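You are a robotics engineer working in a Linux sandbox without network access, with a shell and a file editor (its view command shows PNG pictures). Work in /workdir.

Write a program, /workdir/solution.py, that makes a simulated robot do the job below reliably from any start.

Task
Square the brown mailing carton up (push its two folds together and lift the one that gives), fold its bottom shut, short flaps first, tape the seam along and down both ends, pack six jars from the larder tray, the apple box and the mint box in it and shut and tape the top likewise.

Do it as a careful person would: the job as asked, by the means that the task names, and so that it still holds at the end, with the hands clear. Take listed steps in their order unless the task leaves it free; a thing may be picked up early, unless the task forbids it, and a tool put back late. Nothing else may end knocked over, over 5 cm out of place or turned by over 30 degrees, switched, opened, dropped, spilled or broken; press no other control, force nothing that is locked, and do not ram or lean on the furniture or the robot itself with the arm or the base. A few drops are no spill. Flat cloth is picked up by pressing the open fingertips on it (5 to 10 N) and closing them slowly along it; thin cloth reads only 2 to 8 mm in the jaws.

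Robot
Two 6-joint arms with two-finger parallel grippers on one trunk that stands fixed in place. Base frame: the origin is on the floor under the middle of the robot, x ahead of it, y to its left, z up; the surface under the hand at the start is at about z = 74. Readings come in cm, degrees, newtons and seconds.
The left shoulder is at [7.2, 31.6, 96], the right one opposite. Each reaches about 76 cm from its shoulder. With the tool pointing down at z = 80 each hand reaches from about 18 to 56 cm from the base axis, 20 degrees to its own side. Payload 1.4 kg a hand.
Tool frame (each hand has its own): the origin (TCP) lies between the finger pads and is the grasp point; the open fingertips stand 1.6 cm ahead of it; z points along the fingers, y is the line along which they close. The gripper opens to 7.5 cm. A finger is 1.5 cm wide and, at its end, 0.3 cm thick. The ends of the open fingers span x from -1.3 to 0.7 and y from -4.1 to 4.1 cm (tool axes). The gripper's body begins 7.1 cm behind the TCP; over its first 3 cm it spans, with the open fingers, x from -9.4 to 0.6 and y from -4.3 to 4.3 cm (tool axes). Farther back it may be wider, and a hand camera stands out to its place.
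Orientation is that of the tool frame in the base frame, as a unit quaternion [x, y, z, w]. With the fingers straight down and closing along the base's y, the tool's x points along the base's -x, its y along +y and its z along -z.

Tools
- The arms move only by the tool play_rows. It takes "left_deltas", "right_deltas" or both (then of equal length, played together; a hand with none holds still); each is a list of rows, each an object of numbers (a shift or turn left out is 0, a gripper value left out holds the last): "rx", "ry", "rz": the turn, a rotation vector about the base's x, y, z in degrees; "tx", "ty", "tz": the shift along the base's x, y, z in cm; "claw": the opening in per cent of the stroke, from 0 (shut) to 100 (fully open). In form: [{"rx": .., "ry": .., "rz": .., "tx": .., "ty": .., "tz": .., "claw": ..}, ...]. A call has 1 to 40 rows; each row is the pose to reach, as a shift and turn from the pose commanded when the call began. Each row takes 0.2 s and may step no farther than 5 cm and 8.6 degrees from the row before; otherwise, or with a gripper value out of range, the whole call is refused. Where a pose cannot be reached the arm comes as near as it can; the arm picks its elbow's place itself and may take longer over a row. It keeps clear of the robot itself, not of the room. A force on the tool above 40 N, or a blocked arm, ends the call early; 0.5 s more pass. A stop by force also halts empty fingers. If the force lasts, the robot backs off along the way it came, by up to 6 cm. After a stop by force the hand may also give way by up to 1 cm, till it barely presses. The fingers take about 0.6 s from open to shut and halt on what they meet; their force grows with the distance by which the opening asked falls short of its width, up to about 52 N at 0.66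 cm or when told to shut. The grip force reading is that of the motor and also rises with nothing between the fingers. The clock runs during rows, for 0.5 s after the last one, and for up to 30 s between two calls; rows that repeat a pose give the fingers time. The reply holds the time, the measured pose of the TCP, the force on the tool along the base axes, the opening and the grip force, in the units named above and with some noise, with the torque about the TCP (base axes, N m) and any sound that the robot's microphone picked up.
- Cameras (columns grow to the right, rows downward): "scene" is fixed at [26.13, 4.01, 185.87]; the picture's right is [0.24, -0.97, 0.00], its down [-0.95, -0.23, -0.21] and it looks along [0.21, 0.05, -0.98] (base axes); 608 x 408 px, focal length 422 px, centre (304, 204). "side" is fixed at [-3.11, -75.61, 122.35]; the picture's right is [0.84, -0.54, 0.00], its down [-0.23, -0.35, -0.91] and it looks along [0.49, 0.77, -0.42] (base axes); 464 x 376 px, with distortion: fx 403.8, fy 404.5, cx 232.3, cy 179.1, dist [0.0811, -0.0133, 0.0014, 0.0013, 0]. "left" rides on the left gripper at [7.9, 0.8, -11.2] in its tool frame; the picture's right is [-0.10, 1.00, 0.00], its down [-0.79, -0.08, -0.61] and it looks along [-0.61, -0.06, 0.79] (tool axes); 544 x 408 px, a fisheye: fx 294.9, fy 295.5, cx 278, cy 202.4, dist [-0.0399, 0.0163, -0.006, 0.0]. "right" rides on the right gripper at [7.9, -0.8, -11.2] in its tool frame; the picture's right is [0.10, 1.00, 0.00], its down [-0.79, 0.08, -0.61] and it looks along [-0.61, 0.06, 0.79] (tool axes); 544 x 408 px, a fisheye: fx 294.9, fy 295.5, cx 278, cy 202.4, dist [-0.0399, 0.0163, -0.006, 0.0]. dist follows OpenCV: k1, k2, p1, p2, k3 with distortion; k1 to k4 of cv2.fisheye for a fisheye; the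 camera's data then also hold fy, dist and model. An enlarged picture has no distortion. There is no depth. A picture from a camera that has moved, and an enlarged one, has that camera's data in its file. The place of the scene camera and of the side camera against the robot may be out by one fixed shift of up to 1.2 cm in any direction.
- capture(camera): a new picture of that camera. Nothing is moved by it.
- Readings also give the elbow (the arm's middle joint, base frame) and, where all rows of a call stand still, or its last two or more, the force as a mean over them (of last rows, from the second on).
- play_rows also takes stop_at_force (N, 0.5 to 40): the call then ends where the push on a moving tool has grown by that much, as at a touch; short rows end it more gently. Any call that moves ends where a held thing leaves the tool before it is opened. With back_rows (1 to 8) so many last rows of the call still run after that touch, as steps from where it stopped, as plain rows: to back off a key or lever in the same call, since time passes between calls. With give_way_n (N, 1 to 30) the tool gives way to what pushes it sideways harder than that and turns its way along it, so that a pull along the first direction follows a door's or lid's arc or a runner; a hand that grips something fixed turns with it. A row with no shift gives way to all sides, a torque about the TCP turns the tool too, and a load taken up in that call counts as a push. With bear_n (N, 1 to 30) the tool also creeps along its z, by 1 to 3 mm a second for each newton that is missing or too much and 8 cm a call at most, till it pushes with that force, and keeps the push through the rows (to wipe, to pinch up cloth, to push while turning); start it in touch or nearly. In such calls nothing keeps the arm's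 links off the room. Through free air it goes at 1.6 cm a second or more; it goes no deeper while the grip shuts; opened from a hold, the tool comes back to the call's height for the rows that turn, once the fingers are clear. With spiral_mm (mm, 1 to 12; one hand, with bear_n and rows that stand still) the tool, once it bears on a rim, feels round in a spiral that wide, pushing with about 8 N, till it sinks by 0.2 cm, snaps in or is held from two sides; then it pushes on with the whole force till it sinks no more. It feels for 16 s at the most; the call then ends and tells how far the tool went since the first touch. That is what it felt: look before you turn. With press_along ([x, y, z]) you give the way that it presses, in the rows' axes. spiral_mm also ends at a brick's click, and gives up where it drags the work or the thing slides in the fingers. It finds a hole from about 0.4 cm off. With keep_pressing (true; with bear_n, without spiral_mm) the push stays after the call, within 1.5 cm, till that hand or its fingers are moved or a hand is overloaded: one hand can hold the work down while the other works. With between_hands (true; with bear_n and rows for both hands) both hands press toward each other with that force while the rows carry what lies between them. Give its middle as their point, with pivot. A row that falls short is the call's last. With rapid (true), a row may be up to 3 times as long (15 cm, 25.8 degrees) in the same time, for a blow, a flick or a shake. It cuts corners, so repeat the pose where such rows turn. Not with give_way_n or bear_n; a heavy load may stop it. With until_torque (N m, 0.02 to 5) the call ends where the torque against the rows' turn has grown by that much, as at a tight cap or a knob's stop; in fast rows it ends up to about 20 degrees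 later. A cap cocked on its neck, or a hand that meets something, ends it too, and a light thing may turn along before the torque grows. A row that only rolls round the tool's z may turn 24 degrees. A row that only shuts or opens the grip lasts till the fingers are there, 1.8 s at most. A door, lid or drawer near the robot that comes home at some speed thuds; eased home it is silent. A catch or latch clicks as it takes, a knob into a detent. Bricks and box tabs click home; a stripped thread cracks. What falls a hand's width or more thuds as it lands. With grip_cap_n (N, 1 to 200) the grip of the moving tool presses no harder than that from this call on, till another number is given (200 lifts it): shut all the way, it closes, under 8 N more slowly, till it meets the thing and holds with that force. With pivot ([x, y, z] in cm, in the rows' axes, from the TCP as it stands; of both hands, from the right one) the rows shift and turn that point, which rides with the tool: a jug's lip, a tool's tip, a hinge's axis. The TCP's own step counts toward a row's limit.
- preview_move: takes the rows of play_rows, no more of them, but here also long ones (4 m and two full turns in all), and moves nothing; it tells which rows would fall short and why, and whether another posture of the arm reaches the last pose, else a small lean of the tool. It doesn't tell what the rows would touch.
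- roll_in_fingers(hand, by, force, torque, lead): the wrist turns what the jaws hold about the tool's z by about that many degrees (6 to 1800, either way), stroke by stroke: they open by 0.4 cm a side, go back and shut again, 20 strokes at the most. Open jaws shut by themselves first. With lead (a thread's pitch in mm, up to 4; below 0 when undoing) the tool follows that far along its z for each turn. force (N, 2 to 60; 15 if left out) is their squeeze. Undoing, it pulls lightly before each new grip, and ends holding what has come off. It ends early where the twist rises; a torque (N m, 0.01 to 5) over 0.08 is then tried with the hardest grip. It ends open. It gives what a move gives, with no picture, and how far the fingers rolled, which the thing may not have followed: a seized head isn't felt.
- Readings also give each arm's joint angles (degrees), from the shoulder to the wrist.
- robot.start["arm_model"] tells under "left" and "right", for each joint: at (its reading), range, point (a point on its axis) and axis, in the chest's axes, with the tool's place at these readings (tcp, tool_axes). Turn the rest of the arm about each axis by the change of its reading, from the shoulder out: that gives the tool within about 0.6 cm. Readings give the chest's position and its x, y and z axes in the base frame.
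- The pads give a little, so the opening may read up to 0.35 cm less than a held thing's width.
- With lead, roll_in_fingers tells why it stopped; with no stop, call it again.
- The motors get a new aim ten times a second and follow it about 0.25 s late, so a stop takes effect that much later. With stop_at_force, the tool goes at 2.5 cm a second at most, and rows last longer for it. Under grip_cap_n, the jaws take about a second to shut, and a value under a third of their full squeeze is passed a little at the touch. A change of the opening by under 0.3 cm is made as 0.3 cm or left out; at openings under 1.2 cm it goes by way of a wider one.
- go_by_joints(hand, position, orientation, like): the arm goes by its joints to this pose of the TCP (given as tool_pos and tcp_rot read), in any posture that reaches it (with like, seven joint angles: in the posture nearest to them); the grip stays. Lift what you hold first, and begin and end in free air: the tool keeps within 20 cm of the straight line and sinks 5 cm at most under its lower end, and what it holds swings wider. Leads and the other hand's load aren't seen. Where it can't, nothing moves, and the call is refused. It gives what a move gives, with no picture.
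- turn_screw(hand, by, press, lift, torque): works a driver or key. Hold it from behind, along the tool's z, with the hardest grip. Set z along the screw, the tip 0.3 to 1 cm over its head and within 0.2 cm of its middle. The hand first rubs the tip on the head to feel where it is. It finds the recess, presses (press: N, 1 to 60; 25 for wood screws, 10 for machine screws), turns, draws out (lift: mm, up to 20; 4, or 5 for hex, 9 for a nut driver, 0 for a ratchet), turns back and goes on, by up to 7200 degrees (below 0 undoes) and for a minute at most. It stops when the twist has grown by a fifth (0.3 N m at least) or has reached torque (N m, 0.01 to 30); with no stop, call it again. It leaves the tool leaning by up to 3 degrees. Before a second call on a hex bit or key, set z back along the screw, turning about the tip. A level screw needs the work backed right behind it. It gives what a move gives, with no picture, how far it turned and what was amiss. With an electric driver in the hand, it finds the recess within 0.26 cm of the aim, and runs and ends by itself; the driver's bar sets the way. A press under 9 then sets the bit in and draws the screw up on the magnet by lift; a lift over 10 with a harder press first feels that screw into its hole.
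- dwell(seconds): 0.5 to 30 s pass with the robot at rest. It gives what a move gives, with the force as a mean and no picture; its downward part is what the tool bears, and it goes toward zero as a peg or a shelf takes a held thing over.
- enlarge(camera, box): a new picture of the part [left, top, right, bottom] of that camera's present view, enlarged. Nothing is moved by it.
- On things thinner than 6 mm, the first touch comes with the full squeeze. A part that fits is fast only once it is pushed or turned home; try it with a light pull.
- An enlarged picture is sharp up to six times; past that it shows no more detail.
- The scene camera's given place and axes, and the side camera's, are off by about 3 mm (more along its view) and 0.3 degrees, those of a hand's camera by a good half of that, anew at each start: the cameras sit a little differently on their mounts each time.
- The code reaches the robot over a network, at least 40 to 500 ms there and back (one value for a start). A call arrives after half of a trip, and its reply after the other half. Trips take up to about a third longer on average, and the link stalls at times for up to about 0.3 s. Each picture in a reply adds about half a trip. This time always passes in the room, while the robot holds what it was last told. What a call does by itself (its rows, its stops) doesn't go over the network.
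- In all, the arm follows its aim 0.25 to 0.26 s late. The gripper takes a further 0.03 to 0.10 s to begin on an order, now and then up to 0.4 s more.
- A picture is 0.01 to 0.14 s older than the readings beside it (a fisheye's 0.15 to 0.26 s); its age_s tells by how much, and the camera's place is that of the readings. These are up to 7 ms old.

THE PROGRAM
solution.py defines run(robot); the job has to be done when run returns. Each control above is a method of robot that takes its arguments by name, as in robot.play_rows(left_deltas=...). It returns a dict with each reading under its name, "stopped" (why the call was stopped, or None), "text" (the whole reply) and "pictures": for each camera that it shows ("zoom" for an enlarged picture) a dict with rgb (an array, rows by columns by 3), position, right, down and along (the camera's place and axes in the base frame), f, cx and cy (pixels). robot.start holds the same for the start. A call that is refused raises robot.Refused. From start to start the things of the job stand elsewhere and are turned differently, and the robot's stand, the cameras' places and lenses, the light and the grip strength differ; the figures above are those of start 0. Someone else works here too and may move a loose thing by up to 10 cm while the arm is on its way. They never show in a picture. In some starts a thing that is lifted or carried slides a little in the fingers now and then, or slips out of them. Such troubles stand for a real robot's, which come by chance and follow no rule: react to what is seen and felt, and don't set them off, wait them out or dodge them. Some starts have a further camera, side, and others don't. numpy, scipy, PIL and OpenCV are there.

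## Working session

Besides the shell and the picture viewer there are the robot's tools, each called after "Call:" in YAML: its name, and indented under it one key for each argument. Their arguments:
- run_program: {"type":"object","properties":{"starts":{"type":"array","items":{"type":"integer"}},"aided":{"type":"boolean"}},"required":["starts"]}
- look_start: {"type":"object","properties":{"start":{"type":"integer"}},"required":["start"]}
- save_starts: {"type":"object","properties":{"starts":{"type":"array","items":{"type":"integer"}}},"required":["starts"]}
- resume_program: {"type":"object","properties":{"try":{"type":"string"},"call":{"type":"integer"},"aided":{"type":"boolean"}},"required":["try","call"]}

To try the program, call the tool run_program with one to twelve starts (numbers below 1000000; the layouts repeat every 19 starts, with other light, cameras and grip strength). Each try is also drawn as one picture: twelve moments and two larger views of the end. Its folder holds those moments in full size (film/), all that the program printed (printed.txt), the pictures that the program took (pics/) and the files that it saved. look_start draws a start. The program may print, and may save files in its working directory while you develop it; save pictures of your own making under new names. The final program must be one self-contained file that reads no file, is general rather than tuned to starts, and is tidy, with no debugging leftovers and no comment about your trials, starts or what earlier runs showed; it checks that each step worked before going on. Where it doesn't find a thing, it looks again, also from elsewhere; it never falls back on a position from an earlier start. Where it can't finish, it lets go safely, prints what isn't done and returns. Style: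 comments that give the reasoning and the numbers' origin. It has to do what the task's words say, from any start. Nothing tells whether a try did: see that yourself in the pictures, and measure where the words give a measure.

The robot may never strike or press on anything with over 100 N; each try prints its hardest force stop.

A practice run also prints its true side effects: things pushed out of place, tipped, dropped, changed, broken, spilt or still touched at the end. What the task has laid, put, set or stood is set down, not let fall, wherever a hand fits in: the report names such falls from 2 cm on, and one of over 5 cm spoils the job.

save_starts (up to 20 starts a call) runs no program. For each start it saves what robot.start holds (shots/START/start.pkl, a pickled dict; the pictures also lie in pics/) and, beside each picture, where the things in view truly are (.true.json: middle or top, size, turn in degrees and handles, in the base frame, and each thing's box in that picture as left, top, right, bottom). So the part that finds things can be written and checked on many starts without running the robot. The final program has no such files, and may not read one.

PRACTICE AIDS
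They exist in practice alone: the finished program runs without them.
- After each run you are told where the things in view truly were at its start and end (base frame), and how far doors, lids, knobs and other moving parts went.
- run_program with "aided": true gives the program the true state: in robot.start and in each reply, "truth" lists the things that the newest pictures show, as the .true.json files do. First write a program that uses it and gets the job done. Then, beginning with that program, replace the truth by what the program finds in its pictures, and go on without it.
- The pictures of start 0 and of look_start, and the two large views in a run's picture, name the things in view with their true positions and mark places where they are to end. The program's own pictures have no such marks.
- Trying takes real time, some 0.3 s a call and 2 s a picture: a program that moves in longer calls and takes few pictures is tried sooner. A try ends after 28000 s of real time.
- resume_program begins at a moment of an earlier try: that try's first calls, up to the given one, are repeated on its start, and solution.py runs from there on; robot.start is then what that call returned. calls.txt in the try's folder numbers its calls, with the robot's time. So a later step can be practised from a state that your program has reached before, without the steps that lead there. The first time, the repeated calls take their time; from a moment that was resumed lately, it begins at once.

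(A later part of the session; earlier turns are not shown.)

```bash
cd /workdir && cat src/i_job.py
```

```text
# ------------------------------------------------------------------- the job

class Job(Bench):
    def __init__(self, robot):
        Bench.__init__(self, robot)
        self.packed = {}      # each packed thing's pose in the carton's frame
        self.parking = None
        # Should the present step be broken off: other ways in which the carton may then be, and the flap that was in work.
        self.maybe, self.in_work = [], []

    # ---- planning

    def plan(self):
        """Chooses where the carton is squared, taped and packed, and where the gun waits meanwhile."""
        gun = self.things["tape gun"]
        gone = ("carton", "bench", gun.name)
        squaring, bottom, laying, top = squaring_work(), sealing_work(ON_FLAPS), laying_work(), sealing_work(ON_BOTTOM)

        def sealing_place(work, height, near):
            def margins(frame):
                if height == ON_BOTTOM:     # the packed carton has to leave the gun's own place free
                    yield gun.distance(placed(frame, work.shapes[0]))
                yield from self.margins(work.at(frame), gone)
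                yield self.corner_hold(frame, height, gone)[1]
            return best(places(np.arange(34, 49), np.arange(-14, 9), range(110, 139, 4), near), margins)

        self.standing, a = sealing_place(bottom, ON_FLAPS, place(42, -7, 126))
        self.upright, b = sealing_place(top, ON_BOTTOM, place(40, -2, 122))

        def lane_margins(flat):
            yield from self.margins(squaring.at(flat), gone)
            yield self.slant_for(tube(flat, 90), self.standing, gone)[1]

        def spot_margins(spot):
            yield from self.margins(laying.at(spot), gone)
            yield self.slant_for(laid_down(spot), self.upright, gone)[1]

        self.lane, c = best(places(np.arange(40, 53, 1.5), np.arange(-24, 9, 1.5), range(-15, 16, 5), self.flat), lane_margins)
        self.spot, d = best(places(np.arange(38, 53, 2), np.arange(-14, 5, 2), range(100, 126, 5), place(42, -6, 115)), spot_margins)
        works = [squaring.at(self.lane), bottom.at(self.standing), laying.at(self.spot), top.at(self.upright)]
        balls = np.vstack([b for w in works for b in w.shapes[:2] + [arm_and_hand(*hold) for hold in w.holds]])
        taken = Balls(balls[balls[:, 2] - balls[:, 3] < TABLE + 9])
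        grip, _ = self.handiest("right", gun, gun.grips())

        def parking_margins(pose):
            yield self.support(pose(np.array([HUB, ROLLER, (-1, 0, 0)]))) - 1
            for g in (TAPE_GRIP, grip):
                yield from self.reach("right", gun, g, pose)
            yield from self.margins(Work([], [gun.shape(pose)], []), ("bench", gun.name))
            yield taken.distance(gun.shape(pose))

        self.parking, e = best(places(np.arange(16, 55, 2), np.arange(-66, -10, 2), range(-180, 180, 10),
                                      place(35, -46, 60, TABLE + GUN_Z)), parking_margins)
        self.note("margins", a, b, c, d, e)
        if min(a, b, c, d, e) < -0.5:
            raise Failed("there is no room on the bench to work in")

    def slant_for(self, carton, goal, ignore=("carton", "bench")):
        """The slant at which the left hand can best raise the carton, and its margin."""
        return best(SLANTS, lambda s: self.margins(raising_work(carton, goal, s), ignore))

    def corner_hold(self, frame, height, ignore=("carton", "bench")):
        """The left hand's hold that keeps farthest from the gun on its way round the near end, and its margin."""
        guns = [frame @ gun_at(height, *s) for s in ((8, 1.2, 25), *ROUND_CORNER, (12.55, -5, 50), (12.55, -5, 36))]
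        swept = Balls(np.vstack([b for g in guns for b in (
            placed(g, Gun.balls), placed(g @ TAPE_GRIP, hand_shape(2.2)), arm_shape("right", g @ TAPE_GRIP))]))

        def margins(hold):
            yield swept.distance(arm_shape("left", hold)) - 1.8     # the handle's end sways by that much
            yield swept.distance(placed(hold, hand_shape(0.0))) - 0.5
            yield from self.margins(Work([("left", hold, 0)], [], []), ignore)

        return best([frame @ hold for hold in corner_holds(height)], margins)

    # ---- keeping track of the carton

    def see_carton(self, others=(), flaps=(), skews=()):
        """Fits the carton, or one of the other ways in which it may be, to a new picture; tells how far it has moved."""
        rig, before = self.rig, self.carton.pose
        # A carton that a hand presses on cannot have gone far.
        held = any(arm.push.any() for arm in rig.arms.values())
        for guesses in ([self.carton, *others], []):
            view = rig.close_up(self.carton.middle, 24)
            edges = EdgeMap(view, silhouette(view, np.vstack([arm.shape(arm.at) for arm in rig.arms.values()]), 0.5))
            fit = max((fit_carton(edges, guess, *((4, 12.5) if held else (12, 25)), flaps, skews)
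                       for guess in guesses or [self.carton]), key=lambda f: f.score)
            self.note("fit", view, fit)
            if fit.share < 0.03:
                if held:
                    break
                raise Failed("cannot make out the carton")
            off_middle = np.linalg.norm(fit.carton.middle - self.carton.middle)
            self.things["carton"] = fit.carton
            if off_middle < 5:
                break
        for name, pose in self.packed.items():
            self.things[name].pose = self.carton.pose @ pose
        return change(before, self.carton.pose)

    def hover(self, claw, **poses):
        """Brings the hands to poses in the carton's frame, following the carton if it is moved meanwhile."""
        for _ in range(4):
            for side, pose in poses.items():
                self.rig.travel(side, self.carton.pose @ pose, claw[side] if isinstance(claw, dict) else claw)
            if self.see_carton() < 2:
                return
        raise Failed("the carton does not keep still")

    # ---- squaring

    @property
    def flat(self):
        """The frame of the carton as it lies flat, or lay before its walls were raised."""
        return self.carton.pose @ tube(Pose(), 90 + self.carton.skew).pose.inv()

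    def hover_flat(self, claw, **poses):
        shift = self.carton.pose.inv() @ self.flat
        self.hover(claw, **{side: shift @ pose for side, pose in poses.items()})

    def slide(self):
        """Drags the flat carton under the fingertips to where there is room at both folds."""
        rig = self.rig
        for arm in rig.arms.values():
            arm.contact = TIP
        for _ in range(4):
            distance, angle = self.flat.gap(self.lane)
            if distance < 1.3 and angle < 3.5:
                return
            self.hover_flat(0, **{s: drag(s, 3) for s in SIDES})
            rig.move(**{s: self.flat @ drag(s, 0.8) for s in SIDES}, step=1)
            rise = rig.feel({s: self.flat @ drag(s) for s in SIDES})
            before = self.carton
            start, goal = ({s: frame @ drag(s, rise.get(s, -0.5)) for s in SIDES} for frame in (self.flat, self.lane))
            # Pressed with 3 N, the carton and the joints' friction take some 4 N a hand to move.
            pull = {s: 4 * unit(goal[s].p - start[s].p) * min(1, start[s].gap(goal[s])[0] / 2) - 3 * EZ for s in SIDES}
            rig.move(**start, push=-3 * EZ, rows=2)
            rig.move(**goal, push=pull, step=1.2, turn=3)
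            rig.move(**goal, push=-3 * EZ)
            rig.move(**{s: p.shifted(4 * EZ) for s, p in goal.items()}, push=0)
            self.things["carton"] = tube(self.lane, FLAT)
            self.see_carton([before])
        if self.flat.gap(self.lane)[0] > 3:
            raise Failed("the flat carton cannot be slid clear")

    def raise_walls(self):
        """Pushes the folds together and lifts the right one, whose short wall lies underneath and so can swing up.
        Tells by how much the right hand felt the bench to be higher than thought."""
        rig, left, right, begin = self.rig, self.rig.left, self.rig.right, 90 + self.carton.skew
        rise = dict(left=0, right=0)

        def hands(angle, apart=0.0, up=0.0):
            return dict(left=self.flat @ left_stop(apart, rise["left"] + up), right=self.flat @ right_lift(angle, apart, rise["right"] + up))

        def press(angle, force, **how):
            poses = hands(angle)
            way = unit(poses["left"](LEFT_STOP) - poses["right"](RIGHT_LIFT))
            rig.move(**poses, push=dict(left=-force * way, right=force * way), rows=3, **how)
            return np.linalg.norm(left.at(LEFT_STOP) - right.at(RIGHT_LIFT))

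        for force in (13, 18, 24):
            if begin < 12:
                self.slide()
            left.contact, right.contact = LEFT_STOP, RIGHT_LIFT
            self.hover_flat(dict(left=0, right=100), left=left_stop(1.2, 3.5), right=right_lift(begin, 1.2, 3.5))
            rig.move(**hands(begin, 1.2, 0.6), step=1.5)
            if begin >= 12:
                break
            touch = hands(FLAT, 1.2)
            rise.update(rig.feel(dict(left=touch["left"], right=touch["right"].shifted(-0.75 * EZ))))
            rig.move(**hands(FLAT, 1.2), push=0)
            rig.move(**hands(FLAT), step=0.4)
            span = press(FLAT, 6, step=0.5, hold=1)
            press(10, 6, step=0.5)
            press(10, force, step=0.5, hold=1)
            press(16, force - 2, step=0.8)
            # At 28 degrees the folds are 1.1 cm nearer to each other; a carton that only tilts keeps its length.
            shrunk = span - press(28, force - 5, step=0.8)
            self.note("shrunk", rise, span, shrunk)
            if shrunk > 0.6:
                break
            press(FLAT, 3, step=0.8)
            rig.move(**hands(FLAT, 1.2), push=0)
            rig.move(**hands(FLAT, 1.2, 3.5))
            rise.update(left=0, right=0)
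            self.see_carton()
        else:
            raise Failed("the carton's folds do not give")
        for angle, force in ((max(begin, 38), 6), (max(begin, 50), 4), (max(begin, 70), 3), (90, 2)):
            press(angle, force, step=0.8)
        self.things["carton"] = tube(self.flat, 90)
        self.see_carton()
        return rise["right"]

    def square(self):
        rig = self.rig
        if self.carton.skew > -12:
            return
        self.maybe = [tube(self.lane, angle) for angle in (FLAT, 45, 90)]
        rise = self.raise_walls()

        # The creases spring back by some 43 degrees, so the walls are folded that far past square and held a while.
        def astride(angle, **how):
            return self.flat @ right_straddle(angle, **how).shifted(rise * EZ)

        axes = self.flat.R
        rig.move(right=[astride(90, lean=29, drop=1.0), astride(92)], step=0.8, turn=4)
        rig.move(right=astride(92), push=axes @ vec(0, 2, -7), rows=3)
        rig.move(left=rig.left.aim.shifted(axes @ vec(0, 3, 3)), push=0)
        rig.travel("left", READY["left"])
        rig.move(right=[astride(a) for a in np.arange(96, 133, 4)], push=axes @ vec(0, 1, -6), step=1)
        rig.call("dwell", seconds=8)
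        rig.move(right=[astride(115)] + [astride(a).shifted(axes @ vec(0, -1, 1)) for a in (100, 85)], push=0, step=0.8)
        rig.move(right=rig.right.aim.shifted(axes @ vec(-3, -4, 4)))
        rig.travel("right", READY["right"])
        self.see_carton(self.maybe[:2], skews=range(-60, 31, 2))
        if self.carton.skew <= -12:
            raise Failed("the carton does not stay square")

    def stand(self, goal):
        """Takes the lying carton by the upper one of the flaps that face the robot and stands it up, these flaps on top.
        A standing one is moved by the same flap."""
        rig, arm, height = self.rig, self.rig.left, self.carton.height

        def there():
            return not self.carton.lying and change(self.carton.pose, goal) < 5

        if there():
            return
        arm.contact = TIP
        slant, _ = self.slant_for(self.carton, goal)
        hold = flap_hold(height, slant, 18 * self.carton.lying)
        self.hover(100, left=hold.shifted(-5 * hold.R[:, 2]))
        before, grip = self.carton, self.carton.pose @ hold
        path = raising(before, goal, slant)
        self.maybe = [before, before.changed(goal), before.changed(tip_at(
            vec(*goal.p[:2], TABLE + HALF_WIDE + CARD / 2), goal.R @ rot(EX, -90), vec(0, 0, height - DEEP / 2)))]
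        rig.move(left=grip, step=1.5)
        rig.move(left=grip, claw=0, hold=4, grip_cap_n=20)
        if not 0.1 < arm.gap < 1:
            raise Failed("cannot get hold of the carton's flap")
        arm.carry(jaws=arm.gap)
        rig.move(left=path, step=1.5, turn=5)
        end = goal @ flap_hold(height, slant, 0)
        rig.move(left=end, step=0.5, turn=3)
        arm.carry()
        self.things["carton"] = before.changed(goal)
        rig.move(left=end, claw=50, hold=2, grip_cap_n=200)
        rig.move(left=end.shifted(-5 * end.R[:, 2]))
        rig.travel("left", READY["left"])
        self.see_carton(self.maybe[::2], skews=range(-8, 9, 2) if height == ON_FLAPS else ())
        if not there():
            raise Failed("the carton does not stand where it should")

    # ---- folding

    def fold_short(self, flap):
        """Folds a short flap past level, after which it rests at about 60 degrees."""
        rig, height, out = self.rig, self.carton.height, FACING[flap]
        rig.right.contact = vec(-2, 0, 0)
        for _ in range(3):
            begin = max(self.carton.angles[flap], 0)
            if begin > 40:
                return
            self.in_work = [flap]
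            self.hover(0, right=short_fold(flap, height, begin).shifted(2.5 * EZ))
            frame = self.carton.pose
            rig.move(right=frame @ short_fold(flap, height, begin).shifted(0.6 * EZ))
            rows = [(frame @ short_fold(flap, height, a), 0,
                     -frame.R @ (np.interp(a, [0, 30, 90], [1.5, 3.2, 4]) * EZ + np.interp(a, [0, 30, 90], [0.5, 0.9, 0]) * out))
                    for a in np.linspace(begin, 105, 19)]
            rig.play(dict(right=rows + rows[-1:] * 8))
            back = [short_fold(flap, height, a) for a in (85, 65)] + [short_fold(flap, height, 60).shifted(4.5 * EZ)]
            rig.move(right=[frame @ p for p in back], push=0, step=1.5)
            self.carton.angles[flap] = 60
            self.see_carton(flaps=[flap])
        if self.carton.angles[flap] <= 40:
            raise Failed("a short flap does not fold")

    def fork_rows(self, flap, angles):
        """The left hand's rows for a long flap. The jaws only follow changes of 0.3 cm or more."""
        rows, gap = [], STROKE * self.rig.left.claw / 100
        for angle in angles:
            pose, wanted = fork(flap, self.carton.height, angle)
            rows.append((self.carton.pose @ pose, claw_for(gap), -np.interp(angle, [10, 25, 50, 65], [6, 5.1, 5.1, 6]) * EZ))
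            gap = wanted if abs(wanted - gap) > 0.33 else gap
        return rows + [(rows[-1][0], claw_for(gap), rows[-1][2])] * 2

    def start_long(self, flap):
        """Sets the left hand astride a long flap and folds it a little over half way."""
        rig, arm, height = self.rig, self.rig.left, self.carton.height
        self.in_work = [flap]
        wide, opening = fork(flap, height, 0, 4.5 - fork(flap, height, 0)[1])
        self.hover(claw_for(opening), left=wide.shifted(5.6 * EZ))
        rig.move(left=self.carton.pose @ wide.shifted(0.7 * EZ), step=1.2)
        pose, opening = fork(flap, height, 0)
        outer = np.sign(FACING[flap] @ pose.R[:, 1])
        arm.contact = vec(0.5, 1.5 * outer, 0)
        rig.move(left=self.carton.pose @ pose, claw=claw_for(opening), push=-4 * EZ, rows=3, hold=1)
        arm.contact = vec(0.5, outer, 0.5)
        rig.play(dict(left=self.fork_rows(flap, np.linspace(0, 52, 12))))
        self.carton.angles[flap] = 52
        self.see_carton(flaps=[flap])
        if self.carton.angles[flap] < 25:
            raise Failed("a long flap does not fold")

    def fold_first(self):
        """A long flap jams on a short one that is not level, so the right hand bars both till the first lies over them."""
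        rig, height = self.rig, self.carton.height
        rig.right.contact = vec(-5, 0, -1.55)
        rig.move(right=self.carton.pose @ bar(height, 5.5), claw=0)
        rig.move(right=self.carton.pose @ bar(height, -0.5), push=-5 * EZ, step=0.8)
        self.carton.angles[:2] = 95, 95
        self.start_long(FIRST)
        rises = (-0.5, -0.5, 0.5, 3, 5.5, 6, 6, 6, 6, 6, 6)
        rig.play(dict(left=self.fork_rows(FIRST, (52, 55, 57, 58, 62, 68, 75, 82, 90)),
                      right=[(self.carton.pose @ bar(height, r), 0, -5 * EZ * (r < 0)) for r in rises]))

    def fold(self):
        """Shuts the four flaps, the short ones first, and leaves the left hand holding the long ones down."""
        rig, left, right, height = self.rig, self.rig.left, self.rig.right, self.carton.height
        if min(self.carton.angles[FIRST:]) > 36:
            return self.press_long()
        above_pin = Pose((-3, 0, height + 8), down(-90, 24))
        if self.carton.angles[FIRST] > 36:
            self.start_long(FIRST)
            rig.play(dict(left=self.fork_rows(FIRST, np.linspace(52, 90, 9))))
            rig.travel("right", self.carton.pose @ above_pin, 0)
        else:
            self.fold_short(FAR)
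            self.fold_short(NEAR)
            self.hover(0, right=bar(height, 5.5))
            self.fold_first()
            rig.move(right=self.carton.pose @ above_pin)
        self.carton.angles[:3] = 90, 90, 90
        self.see_carton()

        # Pinning that flap with 14 N also holds the carton against the push on the second.
        right.contact = TIP_EDGE
        rig.move(right=self.carton.pose @ pin(height).shifted(1.5 * EZ), step=2)
        rig.move(right=self.carton.pose @ pin(height), push=-14 * EZ, step=0.5)
        self.check_level(right, "first")
        rig.move(left=left.aim.shifted(self.carton.pose.R @ vec(1, 0, 2.5)), push=0, step=1)
        rig.move(left=left.aim.shifted(self.carton.pose.R @ vec(9, 0, 4)))
        self.start_long(SECOND)
        rig.play(dict(left=self.fork_rows(SECOND, np.linspace(52, 90, 9))))
        left.contact = TIP_EDGE
        rig.move(left=left.aim, push=-20 * EZ, rows=3)
        rig.move(right=self.carton.pose @ pin(height).shifted(4 * EZ), push=0, step=1.2)
        self.carton.angles[SECOND] = 90
        right.contact = TIP
        self.check_level(left, "second")

    def check_level(self, arm, which):
        """A hand that presses a flap shut has to end at the height of the lid."""
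        self.note("level", which, arm.at(arm.contact)[2] - arm.aim(arm.contact)[2])
        if arm.at(arm.contact)[2] - arm.aim(arm.contact)[2] > 1.5:
            raise Failed("the %s long flap does not shut" % which)

    def press_long(self):
        """Both long flaps, which rest about half shut, are pressed level by the left hand's two fingertips."""
        rig, height = self.rig, self.carton.height
        pose, gap = fork(SECOND, height, 90, 1.5)
        rig.left.contact = TIP_EDGE
        self.hover(claw_for(gap), left=pose.shifted(7.5 * EZ))
        rig.move(left=self.carton.pose @ pose, push=-7 * EZ, step=0.8)
        rig.move(left=rig.left.aim, push=-20 * EZ, rows=3)
        self.carton.angles = [90] * 4
        self.check_level(rig.left, "second")

    # ---- taping

    def fetch_gun(self, gun):
        """Brings the gun to the carton's far end, hanging as it should."""
        for _ in range(3):
            if self.take("right", gun, [TAPE_GRIP]) is None:
                raise Failed("the tape gun is out of reach")
            self.hover(0, right=gun_at(self.carton.height, *GUN_START) @ TAPE_GRIP)
            if gun_sits_right(self.rig.look("right"), self.rig.right.at @ TAPE_GRIP.inv()):
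                return
            self.put("right", self.parking)
        raise Failed("the tape gun keeps sliding in the fingers")

    def lay_strip(self):
        """One strip, with the left hand on the shut flaps and the gun in the right."""
        rig = self.rig
        strip = Strip(rig, self.carton)
        whole = strip.begin()
        if whole:
            # The tape now holds the flaps; the left hand makes way and holds the carton by its corner.
            corner, _ = self.corner_hold(self.carton.pose, self.carton.height)
            rig.move(left=rig.left.aim.shifted(2.5 * EZ), push=0, step=1)
            rig.move(left=corner.shifted(2 * EZ), claw=0)
            rig.move(left=corner, step=0.7)
            rig.move(left=corner, push=-15 * EZ, rows=3)
            whole = strip.end()
        self.note("strip", whole, strip.harder)
        self.carton.taped = whole
        strip.let_up()
        rig.move(left=rig.left.aim.shifted(2.5 * EZ), push=0, step=1)
        rig.move(left=rig.left.aim.shifted(4 * EZ - 3 * rig.left.aim.R[:, 2]), step=1.5)
        rig.travel("left", READY["left"])
        strip.leave()
        rig.right.contact = rig.left.contact = TIP

    def tape(self):
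        gun = self.things["tape gun"]
        if not self.carton.taped:
            if not self.rig.left.push.any():
                if self.handiest("right", gun, [TAPE_GRIP])[1] < 0.8:
                    self.bring(gun, self.parking)
                self.fold()
            self.fetch_gun(gun)
            self.lay_strip()
            self.put("right", self.parking)
        self.bring(gun, self.parking)
        self.see_carton([self.carton.released()])
        if not self.carton.taped:
            raise Failed("the tape does not hold the flaps from end to end")

    # ---- turning over

    def lay_down(self):
        """A fingertip on each end wall, to one side of the carton's weight: lifted, it swings onto its side by itself."""
        rig = self.rig
        for side in SIDES:
            rig.arms[side].contact = PINCH_TIPS[side]
        self.hover(0, **{s: beside_pinch(s, Pose(PINCH)) for s in SIDES})
        self.maybe = [self.carton, laid_down(self.spot), Carton(self.spot @ Pose((0, -10, 0)), ON_BOTTOM)]

        def hands(*axes, apart=0.0):
            return {s: [pinch(s, axis, apart) for axis in axes] for s in SIDES}

        def squeeze(axis):
            return {s: -7 * hand_sign(s) * axis.R[:, 0] for s in SIDES}

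        first = self.carton.pose @ Pose(PINCH)
        rig.move(**hands(first, apart=1.5))
        rig.move(**hands(first), step=0.6)
        rig.move(**hands(first), push=squeeze(first), rows=4, hold=1)
        rig.move(**hands(first.shifted((PINCH_CLEAR - PINCH[2]) * EZ)), step=1)
        # If it hangs short of level, the flaps' edge lands first: the hands go forward as they sink, so that it need not slide.
        high, *sinking, last = (self.spot @ Pose((0, y, z)) for y, z in ((3, PINCH_CLEAR), (3, 15.5), (-1, 12.8), (0, PINCH_LYING - 0.2)))
        rig.move(**hands(high), push=squeeze(high), step=1.2, turn=3, hold=3)
        rig.move(**hands(*sinking, last), step=0.8)
        rig.move(**hands(last, apart=0.3), push=0, rows=3)
        rig.move(**hands(last, apart=2))
        rig.move(**{s: beside_pinch(s, last) for s in SIDES})
        self.things["carton"] = laid_down(self.spot)
        for side in SIDES:
            rig.arms[side].contact = TIP
            rig.travel(side, READY[side])
        self.see_carton(self.maybe[::2])

    def turn_over(self):
        if self.carton.height == ON_FLAPS:
            self.lay_down()
        if self.carton.height == ON_FLAPS:
            raise Failed("the carton does not turn over")
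        self.stand(self.upright)

    # ---- packing

    def pack(self, side, names, slot):
        """Packs one of the named things: one that has been begun with, else the nearest that is handy."""
        rig, arm = self.rig, self.rig.arms[side]
        choice = sorted((self.things[n] for n in names if n not in self.packed), key=lambda t: (t.home is None, t.centre[0]))
        thing, tall = choice[0], choice[0].tall
        grips = [top_grip(yaw, slot.lean) for yaw in (sorted(range(-180, 180, 15), key=abs) if isinstance(thing, Jar) else (0, 180))]
        if thing.home is None:
            thing = next((t for t in choice if self.handiest(side, t, grips)[1] > 0.8), thing)
        other = SIDES[side == "left"]
        rig.travel(other, READY[other])
        grip = self.fetch(side, thing, grips)
        hold = slot_pose(slot, tall) @ top_grip(0, slot.lean)
        self.see_carton()
        # The way in: half way to the middle and 1.5 cm over the flaps' edges, tilted if the arm needs it; then over its place.
        over = self.carton.pose @ hold.shifted(vec(-slot.x / 2, -slot.y / 2, ON_BOTTOM + HINGE_TO_EDGE + 1.5 - FLOOR))
        entry = eased(side, over, over(0, 0, tall))
        rig.travel(side, entry)
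        # Should it land on a rim, it is tried a little to the middle, to the empty end, and to either side.
        for shift in ((0, 0), -0.6 * unit((slot.x, slot.y)), (-0.7, 0), (-0.3, 0.7), (-0.3, -0.7), (0.6, 0)):
            frame = self.carton.pose
            way_down = frame @ hold.shifted(vec(slot.dx + shift[0], slot.dy + shift[1], 0))
            above = way_down.shifted(7.8 * EZ)
            above = eased(side, above, above(0, 0, tall), 3)
            rig.move(**{side: above}, step=2, turn=5, hold=1)
            if arm.adrift:
                arm.catch_up()
            if self.lower(side, way_down):
                break
            self.note("blocked", frame.inv()(arm.at.p) - hold.p)
            rig.move(**{side: arm.aim.shifted(1.5 * EZ)})
            self.see_carton()
        else:
            raise Failed("the %s does not go into the carton" % thing.name)
        hold = frame @ hold
        rig.move(**{side: Pose((*hold.p[:2], arm.aim.p[2]), hold.R)}, step=0.7)
        self.let_go(side, hold @ grip.inv(), 0.5)
        rig.move(**{side: [above, entry]}, step=2.5)
        found = self.search(thing, rig.look(side), thing.centre, 5)
        self.note("packed", thing.name, found and frame.inv()(found.p) - frame.inv()(thing.pose.p))
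        self.packed[thing.name] = frame.inv() @ thing.pose

    def close_top(self):
        for name in self.packed:
            del self.things[name]
        self.packed = {}
        self.fold()

    def return_gun(self):
        gun = self.things["tape gun"]
        self.bring(gun, gun.home)
        self.clear_view(READY)
        self.refind(gun)
        if change(gun.pose, gun.home) > 3.5:
            raise Failed("the tape gun is not back in its place")

    # ---- the whole

    def steps(self):
        jars = ["jar %d" % k for k in range(1, 7)]
        return [("look the bench over", self.survey), ("find room to work in", self.plan),
                ("move the tape gun aside", lambda: self.bring(self.things["tape gun"], self.parking)),
                ("square the carton up", self.square), ("stand it bottom up", lambda: self.stand(self.standing)),
                ("fold the bottom shut", self.fold), ("tape the bottom", self.tape), ("turn the carton over", self.turn_over),
                *[("pack jar %d" % (k + 1), functools.partial(self.pack, "left", jars, SLOTS[k])) for k in range(6)],
                *[("pack the " + name, functools.partial(self.pack, "right", [name], slot)) for name, slot in zip(BOXES, SLOTS[6:])],
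                ("fold the top shut", self.close_top), ("tape the top", self.tape), ("put the tape gun back", self.return_gun)]

    def recover(self):
        """Takes both hands clear and looks how things stand."""
        for side in reversed(SIDES):
            self.withdraw(side)
        if self.parking is None:
            return
        if not self.carton.taped:
            self.things["carton"] = self.carton.released()
        unsquared = self.carton.lying and self.carton.height == ON_FLAPS
        self.see_carton(self.maybe, self.in_work, range(-88, 31, 4) if unsquared else ())
        for thing in self.loose():
            if thing.fallen:
                self.refind(thing)

    def persist(self, step, tries=5):
        """Does a step. Each one starts from how things stand, so after a mishap it is simply begun again."""
        for attempt in range(tries):
            try:
                if attempt:
                    self.recover()
                step()
                self.maybe, self.in_work = [], []
                return
            except Failed as mishap:
                self.note("MISHAP", mishap)
                if attempt == tries - 1:
                    raise

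    def give_up(self):
        """Lets go of everything, and puts the gun back if that can still be done."""
        with contextlib.suppress(Failed):
            self.persist(self.recover, 1)
        gun = self.things.get("tape gun")
        if gun and gun.home:
            with contextlib.suppress(Failed):
                self.persist(self.return_gun, 2)
        for side in SIDES:
            with contextlib.suppress(Failed):
                self.withdraw(side)


def run(robot):
    job = Job(robot)
    steps = job.steps()
    for k, (name, step) in enumerate(steps):
        try:
            job.persist(step)
        except Failed as reason:
            job.give_up()
            print("Not done: %s (%s)." % (", ".join(name for name, _ in steps[k:]), reason))
            return
    print("Done: the carton is packed and taped.")
```

```bash
cd /workdir && cat src/b_robot.py src/h_bench.py
```

```text
# -------------------------------------------------------------------- motion

class ArmModel:
    """Where a tool truly is at given joint readings.

    Its 14 numbers: six joint offsets, the shift and the tilt of the arm's foot, and the shift of the camera on its mount.
    """
    USUAL = np.r_[0, 0.4, np.zeros(8), -0.9, np.zeros(3)]
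    SPREAD = np.r_[0.4, 0.4, 0.5, 2.5, 2.0, 2.5, 1.5, 1.5, 0.4, 0.3, 0.3, 0.18, 0.18, 0.18]
    SOFT = vec(0.19, 0.19, 0.22, 5.4, 5.6, 6.0)         # degrees that a motor lags its aim for each N m
    GIVE = vec(0.04, 0.025, 0.07, 0.34, 0.51, 0.5)      # degrees that a joint yields behind its motor for each N m
    WEIGHTS = (11.8, 9.8, 6.9, 8.8)                     # N: upper arm, forearm, wrist, hand

    def __init__(self, side, numbers=None):
        self.side = side
        self.numbers = self.USUAL.copy() if numbers is None else numbers
        foot, tilt = vec(6, 30 * hand_sign(side), 92), from_rotvec([*self.numbers[9:11], 0])
        self.foot = Pose(foot - tilt @ foot + self.numbers[6:9], tilt)
        self.mount = Pose(self.numbers[11:14])

    def torques(self, q, forces=()):
        """Joint torques (N m) of the arm's own weight, and of outside forces given as (point on the tool, force)."""
        shoulder, elbow, pitch, centre, tool = arm_frames(self.side, q)
        s = hand_sign(self.side)
        across = level(90 - s * q[0])
        origins = np.array([vec(6, 30 * s, 0), shoulder, elbow, pitch, centre, centre])
        axes = np.array([-s * EZ, across, across, across, s * np.cross(unit(centre - pitch), across), -s * tool.R[:, 2]])

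        def of(point, force):
            return np.sum(np.cross(point - origins, force) * axes, 1) / 100

        middles = [(shoulder + elbow) / 2, (elbow + pitch) / 2, (pitch + centre) / 2, centre + 7 * tool.R[:, 2]]
        own = sum(of(p, -w * EZ) * (np.arange(6) <= k + 1) for k, (p, w) in enumerate(zip(middles, self.WEIGHTS)))
        return own, sum((of(tool(p), f) for p, f in forces), np.zeros(6))

    def true_pose(self, q, read, lag=0.0):
        """The motors' lag behind their aim tells the outside torques, and so how far the joints yield to them."""
        bent = q + self.numbers[:6] + self.GIVE * (self.torques(q)[0] - lag / self.SOFT)
        return self.foot @ arm_frames(self.side, bent)[-1] @ arm_frames(self.side, q)[-1].inv() @ read

    def joints_for(self, pose, forces=()):
        """The motors' aim that brings the tool to a true pose against outside forces."""
        q = solve_arm(self.side, self.foot.inv() @ pose)[0]
        own, outside = self.torques(q, forces)
        return q - self.numbers[:6] - self.GIVE * (own + outside) - self.SOFT * outside


class Arm:
    """One arm: aim and at are true poses, told and read are the same in the motors' terms.

    It bears a load (point on the tool, weight) and pushes with a force at its contact point.
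    """

    def __init__(self, side, reply):
        self.side, self.model, self.told = side, ArmModel(side), None
        self.contact, self.push, self.adrift = TIP, np.zeros(3), False
        self.carry()
        self.take(reply)
        self.aim, self.claw = self.at, 100.0

    def carry(self, balls=np.zeros((0, 4)), point=np.zeros(3), weight=0.0, jaws=0.0):
        self.held, self.load, self.jaws = balls, (point, weight), jaws

    def lost_load(self):
        """Fingers that lose their load close further, or halt with no force."""
        return self.jaws > 0 and (self.gap < 0.8 * self.jaws - 0.1 or self.grip < 3)

    def shape(self, pose=None, claw=None):
        """The arm, the hand and what it holds as balls."""
        pose = pose or self.aim
        claw = 100 * self.gap / STROKE if self.jaws else self.claw if claw is None else claw
        return np.vstack([arm_and_hand(self.side, pose, claw), placed(pose, self.held)])

    def take(self, reply):
        s = self.side
        self.q = np.delete(np.array(reply[s + "_joint angles"], float), 2)
        self.read = Pose(reply[s + "_tool_pos"], Rotation.from_quat(reply[s + "_tcp_rot"]).as_matrix())
        self.told = self.told or self.read
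        self.lag = solve_arm(s, self.told)[0] - solve_arm(s, self.read)[0]
        self.at = self.model.true_pose(self.q, self.read, self.lag)
        self.force = np.array(reply[s + "_ft_force"], float)
        self.gap = float(reply[s + "_finger_gap"])
        self.grip = float(reply[s + "_finger_force"])

    def catch_up(self):
        """A stop leaves the motors' aim unknown by some millimetres; in free air they lag it only by the load."""
        self.lag = -self.model.SOFT * self.model.torques(self.q, [(self.load[0], -self.load[1] * EZ)])[1]
        self.told = arm_frames(self.side, solve_arm(self.side, self.read)[0] + self.lag)[-1]
        self.at, self.adrift = self.model.true_pose(self.q, self.read, self.lag), False

    def refit(self, model):
        """Takes up a new model; the arm stays where it is."""
        self.model = model
        self.aim = self.at = model.true_pose(self.q, self.read, self.lag)

    def joints_for(self, pose, push):
        return self.model.joints_for(pose, [(self.load[0], -self.load[1] * EZ), (self.contact, -push)])

    def command(self, pose, push):
        return arm_frames(self.side, np.clip(self.joints_for(pose, push), LIMITS[:, 0] + 0.5, LIMITS[:, 1] - 0.5))[-1]

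    def room(self, pose, push=np.zeros(3)):
        """Degrees to the nearest joint limit at this true pose."""
        q = self.joints_for(pose, push)
        return min(solve_arm(self.side, self.model.foot.inv() @ pose)[1], np.min(q - LIMITS[:, 0]), np.min(LIMITS[:, 1] - q))


class Rig:
    """The robot, driven by true poses in the scene camera's frame."""

    def __init__(self, robot):
        self.robot = robot
        self.arms = {s: Arm(s, robot.start) for s in SIDES}
        self.left, self.right = self.arms["left"], self.arms["right"]
        self.obstacles = {"bench": Block(Pose((50, 0, TABLE - 20)), (200, 300, 40)),
                          "stand": Block(Pose((0, 0, 80)), (32, 86, 8))}
        self.scene_drop, self.wood, self.heard = 0.0, {}, ""
        self.scene = View(robot.start["pictures"]["scene"])

    def call(self, name, **args):
        try:
            reply = getattr(self.robot, name)(**args)
        except self.robot.Refused as refusal:
            for arm in self.arms.values():
                arm.told, arm.aim, arm.adrift = arm.read, arm.at, True
            raise Failed("a call was refused: %s" % refusal)
        if "left_tool_pos" in reply:
            for arm in self.arms.values():
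                if reply["stopped"]:
                    arm.told, arm.adrift = None, True
                arm.take(reply)
        self.heard += " ".join(re.findall(r"heard:(.*)", reply.get("text", "")))
        return reply

    def play(self, tracks, **options):
        """Plays equally long lists of (pose, claw, push), one a hand; tells whether they ended at a touch that was asked for.

        A flap that slides between the fingers is reported as a lost thing too; the rows then go on.
        """
        sides = list(tracks)
        todo = list(zip(*tracks.values()))
        while todo:
            # Any stop takes the push off both hands, so the idle one is told its place again.
            for side, arm in self.arms.items():
                if side not in sides and arm.push.any() and arm.told is arm.read:
                    sides, todo = sides + [side], [e + ((arm.aim, arm.claw, arm.push),) for e in todo]
            last, rows = [self.arms[s].told for s in sides], []
            for i, entries in enumerate(todo):
                told = [self.arms[s].command(pose, push) for s, (pose, _, push) in zip(sides, entries)]
                # Pushes and loads lengthen the motors' steps: split those that pass a row's limits.
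                n = math.ceil(max(max(d / 4.9, a / 8.5, 0.01) for d, a in (p.gap(t) for p, t in zip(last, told))))
                if rows and len(rows) + n > 40:
                    break
                rows += [([p.toward(t, (k + 1) / n) for p, t in zip(last, told)], i) for k in range(n)]
                last = told
            args, done = dict(options), rows[-1][1]
            for k, side in enumerate(sides):
                arm = self.arms[side]
                deltas = [np.r_[t[k].p - arm.told.p, rotvec(t[k].R @ arm.told.R.T), todo[i][k][1]] for t, i in rows]
                args[side + "_deltas"] = [dict(zip(("tx", "ty", "tz", "rx", "ry", "rz", "claw"), map(float, d))) for d in deltas]
                arm.told, (arm.aim, arm.claw, arm.push) = last[k], todo[done][k]
            stopped = self.call("play_rows", **args)["stopped"]
            lost = [side for side, arm in self.arms.items() if arm.lost_load()]
            if stopped and "left the tool" in stopped and not lost:
                row = re.search(r"row (\d+)", stopped)
                done = rows[min(int(row.group(1)), len(rows)) - 1][1] if row else 0
                todo = todo[done + 1:] or (todo[-1:] if len(todo) > 1 else [])
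            elif stopped or lost:
                pressing = any(arm.push.any() for arm in self.arms.values())
                for arm in self.arms.values():
                    arm.aim, arm.push = arm.at, np.zeros(3)
                if lost:
                    raise Failed("a thing slipped out of the %s hand" % lost[0])
                if pressing or "stop_at_force" not in options:
                    raise Failed("an arm ran into something")
                return True
            else:
                todo = todo[done + 1:]
        return False

    def move(self, left=None, right=None, claw=None, push=None, step=3.0, turn=7.0, rows=1, hold=0, **options):
        """Straight moves through a pose or a list of poses; two hands pass their n-th poses together.

        claw and push are one value or one for each side; a push grows over the first leg.
        """
        goals = {s: g if isinstance(g, list) else [g] for s, g in zip(SIDES, (left, right)) if g is not None}
        legs = max(len(g) for g in goals.values())
        claws, pushes = ({s: v.get(s) if isinstance(v, dict) else v for s in goals} for v in (claw, push))
        tracks = {s: [] for s in goals}
        last = {s: self.arms[s].aim for s in goals}
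        for k in range(legs):
            nxt = {s: g[min(k, len(g) - 1)] for s, g in goals.items()}
            gaps = [last[s].gap(nxt[s]) for s in goals]
            n = max(rows, math.ceil(max(max(d / step, a / turn) for d, a in gaps)))
            for s in goals:
                arm = self.arms[s]
                c = arm.claw if claws[s] is None else claws[s]
                f = arm.push if pushes[s] is None else pushes[s] * np.ones(3)
                tracks[s] += [(last[s].toward(nxt[s], t), c, f + (arm.push - f) * (1 - t) * (k == 0))
                              for t in np.arange(1, n + 1) / n]
            last = nxt
        for track in tracks.values():
            track += track[-1:] * hold
        return self.play(tracks, **options)

    def clearance(self, side, pose, claw=None, ignore=()):
        """How far an arm at this pose would be from the nearest thing, the other arm included."""
        balls = self.arms[side].shape(pose, claw)
        other = Balls(self.arms["right" if side == "left" else "left"].shape())
        return min(o.distance(balls) for name, o in [*self.obstacles.items(), ("arm", other)] if name not in ignore)

    def travel(self, side, goal, claw=None, margin=2.5):
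        """Brings a hand to a pose through free air, rising or drawing back at either end as far as is needed."""
        arm = self.arms[side]
        start, claw = arm.aim, arm.claw if claw is None else claw
        if start is goal and claw == arm.claw and not arm.adrift:
            return
        wide = max(claw, arm.claw)
        ends = [(p, self.clearance(side, p, wide)) for p in (start, goal)]

        def ways_out(p):
            raised = [eased(side, p.shifted(h * EZ)) for h in (4, 9, 15, 22)]
            return [p] + [r for r in raised + [p.shifted(-d * p.R[:, 2]) for d in (5, 10)] if solve_arm(side, r)[1] > 2]

        @functools.lru_cache(None)
        def spare(a, b):
            # Near its ends a path cannot keep more distance than the ends themselves do.
            return min(self.clearance(side, p, wide) + 0.2 - min(margin, *(c + 0.2 * p.gap(e)[0] for e, c in ends))
                       for p in glide(side, a, b))

        high = eased(side, Pose((30, 38 * hand_sign(side), 104), down(0, 20)))
        routes = [[start, *[p for p in vias if p not in (None, start, goal)], goal]
                  for vias in itertools.product(ways_out(start), (None, high), ways_out(goal))]
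        routes.sort(key=lambda r: sum(a.gap(b)[0] for a, b in zip(r, r[1:])))
        route = next((r for r in routes if all(spare(a, b) >= 0 for a, b in zip(r, r[1:]))), None)
        if route is None:
            route = max(routes, key=lambda r: min(spare(a, b) for a, b in zip(r, r[1:])))
            if min(spare(a, b) for a, b in zip(route, route[1:])) < 0.5 - margin:
                raise Failed("the %s arm has no free way" % side)
        path = [p for a, b in zip(route, route[1:]) for p in glide(side, a, b)]
        self.play({side: [(p, claw, np.zeros(3)) for p in path + path[-1:]]})
        if arm.adrift:
            arm.catch_up()

    def feel(self, poses, way=-EZ, most=1.5):
        """Feels for a surface that the hands should meet at these poses; tells how much sooner each one met it."""
        found = {}
        for depth in np.arange(0.2, most, 0.3):
            self.move(**{s: p.shifted(depth * way) for s, p in poses.items() if s not in found}, step=0.5)
            for side, pose in poses.items():
                arm = self.arms[side]
                if side not in found and -arm.force @ way > 6:    # friction alone reads up to 4 N
                    found[side] = (pose(arm.contact) - arm.at(arm.contact)) @ way
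            if len(found) == len(poses):
                break
        return found

    def _placed(self, camera, picture):
        view = View(picture)
        view.wood = self.wood.get(camera)
        if camera in SIDES:
            arm = self.arms[camera]
            view.pose = arm.at @ arm.model.mount @ arm.read.inv() @ view.pose
        elif camera == "scene":
            view.pose = view.pose.shifted(-self.scene_drop * EZ)
        return view

    def look(self, camera="scene"):
        return self._placed(camera, self.call("capture", camera=camera)["pictures"][camera])

    def zoom(self, camera, box):
        reply = self.call("enlarge", camera=camera, box=[int(round(b)) for b in box])
        return self._placed(camera, reply["pictures"]["zoom"])

    def close_up(self, point, half):
        """An enlarged scene picture that shows at least half cm round the point."""
        size = vec(*self.scene.rgb.shape[1::-1])
        reach = half * self.scene.f[0] / ((point - self.scene.pose.p) @ self.scene.pose.R[:, 2])
        reach = size * min(reach / size[1], 0.5)
< truncated lines 282-302 >
...on(self):
        return self.things["carton"]

    def loose(self, kind=Thing):
        return [t for t in self.things.values() if isinstance(t, kind)]

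    # ---- looking

    def map(self):
        bench = map_bench(self.rig)
        middle = bench.seen & (np.abs(bench.points[..., 1]) < 45) & (np.abs(bench.points[..., 0] - 55) < 20)
        bench.wood = self.rig.wood["scene"] = wood_tint(bench.rgb[middle])
        return bench

    def survey(self):
        rig = self.rig
        rig.move(**PARK, step=4.5, turn=8.2)
        bench = self.map()
        inside = np.abs(find_flat_carton(bench).inv()(bench.points))
        calibrate(rig, bench, bench.seen & ((inside[..., 0] > FLAT_WIDE / 2 + 3) | (inside[..., 1] > FLAT_LONG / 2 + 3)))
        self.corner = vec(*find_bench_edges(bench))
        # The instruction card stands at the back of the bench, 52 cm or more behind its edge.
        self.things["card"] = Block(Pose((self.corner[0] + 57, 0, TABLE)), (10, 200, 70))
        rig.move(**PARK, step=4.5, turn=8.2)
        self.take_stock(self.map())

    def support(self, points):
        """How far these points are inside the bench's front edge and right end."""
        return np.min(np.atleast_2d(points)[:, :2] - self.corner)

    def on_bench(self, point):
        """The things of the job stand within 50 cm of the bench's edge and 112 cm of its right end."""
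        return self.support(point) > 0 and np.all(point[:2] < self.corner + (50, 112))

    def take_stock(self, bench):
        """Finds the things of the job on a map of the bench."""
        def find(things, floor=TABLE, others=()):
            fits = things[0].rests[0].sightings(bench, vec(*self.corner + (25, 56), TABLE), 56, floor, others)
            poses = [pose for _, pose in fits if self.on_bench(pose.p)]
            if len(poses) < len(things):
                raise Failed("cannot find the " + things[-1].name)
            for thing, pose in zip(things, poses):
                self.things[thing.name], thing.pose = thing, pose
            return things

        self.things["carton"] = tube(find_flat_carton(bench), FLAT)
        gun = find([Gun("tape gun")])
        places_ = [jar.centre for jar in find([Jar("jar %d" % k) for k in range(1, 7)], TABLE + TRAY_FLOOR, gun)]
        low, high = np.min(places_, 0)[:2], np.max(places_, 0)[:2]
        self.things["tray"] = Block(Pose((*(low + high) / 2, TABLE + 0.7)), (*high - low + 10, 1.4))
        for name, colour in BOXES.items():
            find([Box(name, colour)], TABLE, gun)

    def in_carton(self, point):
        carton = self.carton
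        inside = np.all(np.abs(carton.pose.inv()(point)[:2]) < (HALF_LONG, HALF_WIDE))
        return inside and carton.height == ON_BOTTOM and not carton.lying

    def in_tray(self, point):
        """How far a point is inside the tray's rim."""
        tray = self.things["tray"]
        return np.min((tray.half - np.abs(tray.pose.inv()(point)))[:2])

    def floor_under(self, point):
        return TABLE + (FLOOR if self.in_carton(point) else TRAY_FLOOR * (self.in_tray(point) > 0))

    def search(self, thing, view, near, half):
        """Where a view shows a thing within half cm of a place, not counting the others: None if it doesn't."""
        others = [t for t in self.loose() if t is not thing]
        hidden = [t for t in others if thing.fallen or not isinstance(t, type(thing))]
        floor, fits = self.floor_under(near), []
        for rest in thing.rests if thing.fallen else [thing.rest]:
            for score, pose in rest.sightings(view, near, half, floor, hidden, [thing.pose] * (not thing.fallen)):
                centre = pose(thing.middle)
                if self.support(centre) > 0 and all(np.linalg.norm(centre - t.centre) > 3 for t in others):
                    # Of the poses that look the same, the one nearest to the last; and on the surface that is there.
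                    turn = rotvec(thing.pose.R @ pose.R.T)[2] * (rest is thing.rest)
                    pose = pose.turned(EZ, rest.period * round(turn / rest.period) if rest.period else turn, centre)
                    sight = centre - view.pose.p
                    fits.append((score, pose.shifted(sight / sight[2] * (self.floor_under(centre) - floor))))
        self.note("fits", thing.name, [(round(float(s), 2), p(thing.middle).round(1).tolist()) for s, p in fits[:6]])
        return max(fits, key=lambda f: f[0] if thing.fallen else -change(f[1], thing.pose), default=(0, None))[1]

    def clear_view(self, poses):
        for side, arm in self.rig.arms.items():
            if not arm.push.any():
                self.rig.travel(side, poses[side])

    def refind(self, thing, side=None):
        """Looks where a thing is now, and tells how far it has moved: from the hand over it, else from above with the
        hands out of the way, and at last all over the bench, in whatever way it may lie."""
        rig = self.rig
        found = self.search(thing, rig.look(side), thing.centre, 7) if side else None
        if found is None and not thing.fallen:
            self.clear_view(READY)
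            found = self.search(thing, rig.close_up(thing.centre, 26), thing.centre, 20)
        if found is None:
            thing.fallen = True
            self.clear_view(PARK)
            found = self.search(thing, self.map(), vec(*self.corner + (25, 56), TABLE), 56)
        if found is None:
            raise Failed("cannot find the " + thing.name)
        moved, thing.pose = change(thing.pose, found), found
        return moved

    # ---- room

    def margins(self, work, ignore=()):
        """One by one: the support, the room to the joint limits (4 degrees count as 1 cm), and the distance to other things."""
        if len(work.feet):
            yield self.support(work.feet)
        for side, pose, _ in work.holds:
            yield self.rig.arms[side].room(pose) / 4
        others = [thing for name, thing in self.things.items() if name not in ignore]
        for balls in itertools.chain(work.shapes, (arm_and_hand(*hold) for hold in work.holds)):
            yield min(thing.distance(balls) for thing in others)

    def opening(self, thing, grip, pose):
        """The claw for going round a thing; there is little room in the carton."""
        return claw_for(thing.jaws(grip) + (1.2 if self.in_carton(pose(thing.middle)) else 3))

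    def reach(self, side, thing, grip, pose=None):
        """The margins for taking a thing by a grip, or for setting it down so at another place."""
        pose = pose or thing.pose
        hold, claw = pose @ grip, self.opening(thing, grip, pose)
        hand = placed(hold, hand_shape(round(STROKE * claw / 100, 1)))
        yield 5 * (np.min(hand[:, 2] - hand[:, 3]) - TABLE)       # half a centimetre over the bench is ample
        yield from self.margins(Work([(side, hold.shifted(rise * EZ), claw) for rise in (0, thing.lift)], [], []), (thing.name, "tray", "bench"))

    def handiest(self, side, thing, grips, pose=None):
        """The first of these grips that is handy, or else the best one; and its margin."""
        return best(grips, lambda g: self.reach(side, thing, g, pose), 1.0)

    def free_places(self, thing, rests, count=40):
        """Poses in which a thing would have room on the bench or on the tray, the nearest first."""
        others = [t for name, t in self.things.items() if name not in (thing.name, "tray", "bench")]
        radius = np.linalg.norm(thing.balls[:, :3] - thing.middle, axis=1).max()
        near = Pose((min(thing.centre[0], 42), thing.centre[1], TABLE))
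        points = (p.p for p in places(np.arange(20, 61, 3), np.arange(-60, 61, 3), [0], near))
        points = (p for p in points if self.support(p) > 5 and abs(self.in_tray(p)) > 3.2 and not self.in_carton(p)
                  and min(t.distance(np.array([[*p + 3 * EZ, min(radius, 6)]])) for t in others) > 1.5)
        for point in itertools.islice(points, count):
            for rest, yaw in itertools.product(rests, range(0, 360, 30)):
                pose = place(*point[:2], yaw, self.floor_under(point)) @ rest.pose
                if min(t.distance(thing.shape(pose)) for t in others) > 1.5:
                    yield pose

    # ---- taking and putting

    def take(self, side, thing, grips):
        """Lifts a thing by the first grip that is handy, and tells which that was; None if there is none."""
        rig, arm, misses = self.rig, self.rig.arms[side], 0
        for _ in range(6):
            rest, (grip, margin) = thing.rest, self.handiest(side, thing, grips)
            if margin < 0.4:
                return None
            claw, above = self.opening(thing, grip, thing.pose), (thing.pose @ grip).shifted(HOVER * EZ)
            rig.travel(side, above, claw)
            if self.refind(thing, side) > 1.2:
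                if thing.rest is not rest:
                    return None
                continue
            hold = thing.pose @ grip
            rig.travel(side, above, claw)
            rig.move(**{side: hold.shifted(3.5 * EZ)}, step=2)
            if not rig.move(**{side: hold}, step=1, hold=1, stop_at_force=18):
                rig.move(**{side: hold}, claw=0, hold=2, grip_cap_n=thing.squeeze)
                if abs(arm.gap - thing.jaws(grip)) < 0.6:
                    thing.home, thing.fallen = thing.home or thing.pose, False
                    self.in_hand[side] = self.things.pop(thing.name), grip
                    arm.carry(thing.carried(grip), grip.inv()(thing.middle), thing.weight, arm.gap)
                    rig.move(**{side: hold.shifted(thing.lift * EZ)}, step=2)
                    return grip
            rig.move(**{side: arm.aim}, claw=claw, hold=1, grip_cap_n=200)
            rig.move(**{side: hold.shifted(HOVER * EZ)}, step=2)
            thing.fallen, misses = True, misses + 1
            if misses == 2:
                break
        raise Failed("cannot get hold of the " + thing.name)

    def lower(self, side, hold):
        """Sinks a held thing to just over its place; tells whether it got there, or nearly so if it hangs lower than it did."""
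        touched = self.rig.move(**{side: hold.shifted(0.8 * EZ)}, step=1.5, stop_at_force=14)
        return not touched or self.rig.arms[side].at.p[2] - hold.p[2] < self.in_hand[side][0].lift / 4

    def let_go(self, side, pose, opening=2.0):
        """Stands the held thing down from just over its place, opens the fingers and lifts them off it."""
        rig, arm = self.rig, self.rig.arms[side]
        thing, grip = self.in_hand.pop(side)
        hold = pose @ grip
        arm.carry()
        self.things[thing.name], thing.pose = thing, pose
        # Heights are known to 0.35 cm; the arm yields by that much at about 6 N.
        hold = Pose((*hold.p[:2], max(hold.p[2] - 0.3, arm.aim.p[2] - (0.2 if arm.adrift else 1.1))), hold.R)
        rig.move(**{side: hold}, step=0.5, hold=1)
        rig.move(**{side: arm.aim}, claw=claw_for(thing.jaws(grip) + opening), hold=2, grip_cap_n=200)
        rig.move(**{side: hold.shifted(3 * EZ)}, step=2)

    def put(self, side, pose):
        thing, grip = self.in_hand[side]
        hold, self.rig.arms[side].held = pose @ grip, thing.carried(grip)
        self.rig.travel(side, hold.shifted(thing.lift * EZ))
        if not self.lower(side, hold):
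            raise Failed("something is in the way of the " + thing.name)
        self.let_go(side, pose)
        self.rig.move(**{side: hold.shifted(HOVER * EZ)})

    def shift(self, thing, goals):
        """Moves a thing to one of these poses and tells so; or else to a place where it can be gripped anew to get there."""
        def usable(pose, holds):
            return (h for h in holds if all(m > 0.5 for m in self.reach(h[0], thing, h[1], pose)))

        def best_move(poses):
            return best(((pose, hold) for pose in poses for hold in now), lambda m: itertools.chain(
                self.reach(m[1][0], thing, m[1][1], m[0]), self.reach(m[1][0], thing, m[1][1])), 1.2)

        holds = [(side, grip) for side in SIDES for grip in thing.grips()]
        now = list(usable(thing.pose, holds))
        move, margin = best_move(goals)
        direct = margin > 0.5
        if now and not direct:
            last = list({h: 0 for goal in goals[::1 + len(goals) // 12] for h in usable(goal, holds)})
            move, margin = best_move(p for p in self.free_places(thing, thing.rests[:2]) if any(usable(p, last)))
        self.note("shift", thing.name, len(now), direct, margin, move and (move[1][0], move[0](thing.middle).round(1), move[0].R[2].round(1)))
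        if margin <= 0.5:
            raise Failed("the %s is out of reach" % thing.name)
        pose, (side, grip) = move
        other = SIDES[side == "left"]
        if not self.rig.arms[other].push.any():
            self.rig.travel(other, READY[other])
        if self.take(side, thing, [grip]) is None:
            return False
        self.put(side, pose)
        return direct

    def bring(self, thing, goal):
        if change(thing.pose, goal) > 2 and not any(self.shift(thing, [goal]) for _ in range(4)):
            raise Failed("the %s cannot be brought to its place" % thing.name)

    def fetch(self, side, thing, grips):
        """Lifts a thing by one of these grips; if it lies on its side or too far off, it is first set down anew."""
        for _ in range(4):
            grip = thing.rest is thing.rests[0] and self.take(side, thing, grips)
            if grip:
                return grip
            goals = (p for p in self.free_places(thing, thing.rests[:1]) if self.handiest(side, thing, grips, p)[1] > 0.9)
            self.shift(thing, list(itertools.islice(goals, 200)))
        raise Failed("the %s is out of reach" % thing.name)

    def withdraw(self, side):
        """Frees a hand and takes it clear. What it still holds is set down; what it has lost is noted as fallen."""
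        rig, arm = self.rig, self.rig.arms[side]
        arm.contact = TIP
        if side in self.in_hand and not arm.lost_load():
            thing, grip = self.in_hand[side]
            thing.pose = arm.at @ grip.inv()
            rig.move(**{side: arm.aim.shifted(2 * EZ)}, push=0, step=1)
            pose, margin = best(self.free_places(thing, thing.rests), lambda p: self.reach(side, thing, grip, p), 1.2)
            self.put(side, pose if margin > 0.4 else thing.home)
        elif side in self.in_hand:
            thing, grip = self.in_hand.pop(side)
            self.things[thing.name], thing.fallen = thing, True
            thing.pose = place(*(arm.at @ grip.inv()).p[:2], 0) @ thing.rests[0].pose
        pinching = arm.gap > 0.15 and arm.claw < 1
        arm.carry()
        if pinching or arm.adrift or arm.push.any():
            rig.move(**{side: arm.aim}, claw=claw_for(arm.gap + 1.2) if pinching else None, push=0, rows=3, grip_cap_n=200)
            rig.move(**{side: eased(side, arm.aim.shifted(2.5 * EZ), room=2)}, step=1)
        rig.travel(side, READY[side])
```

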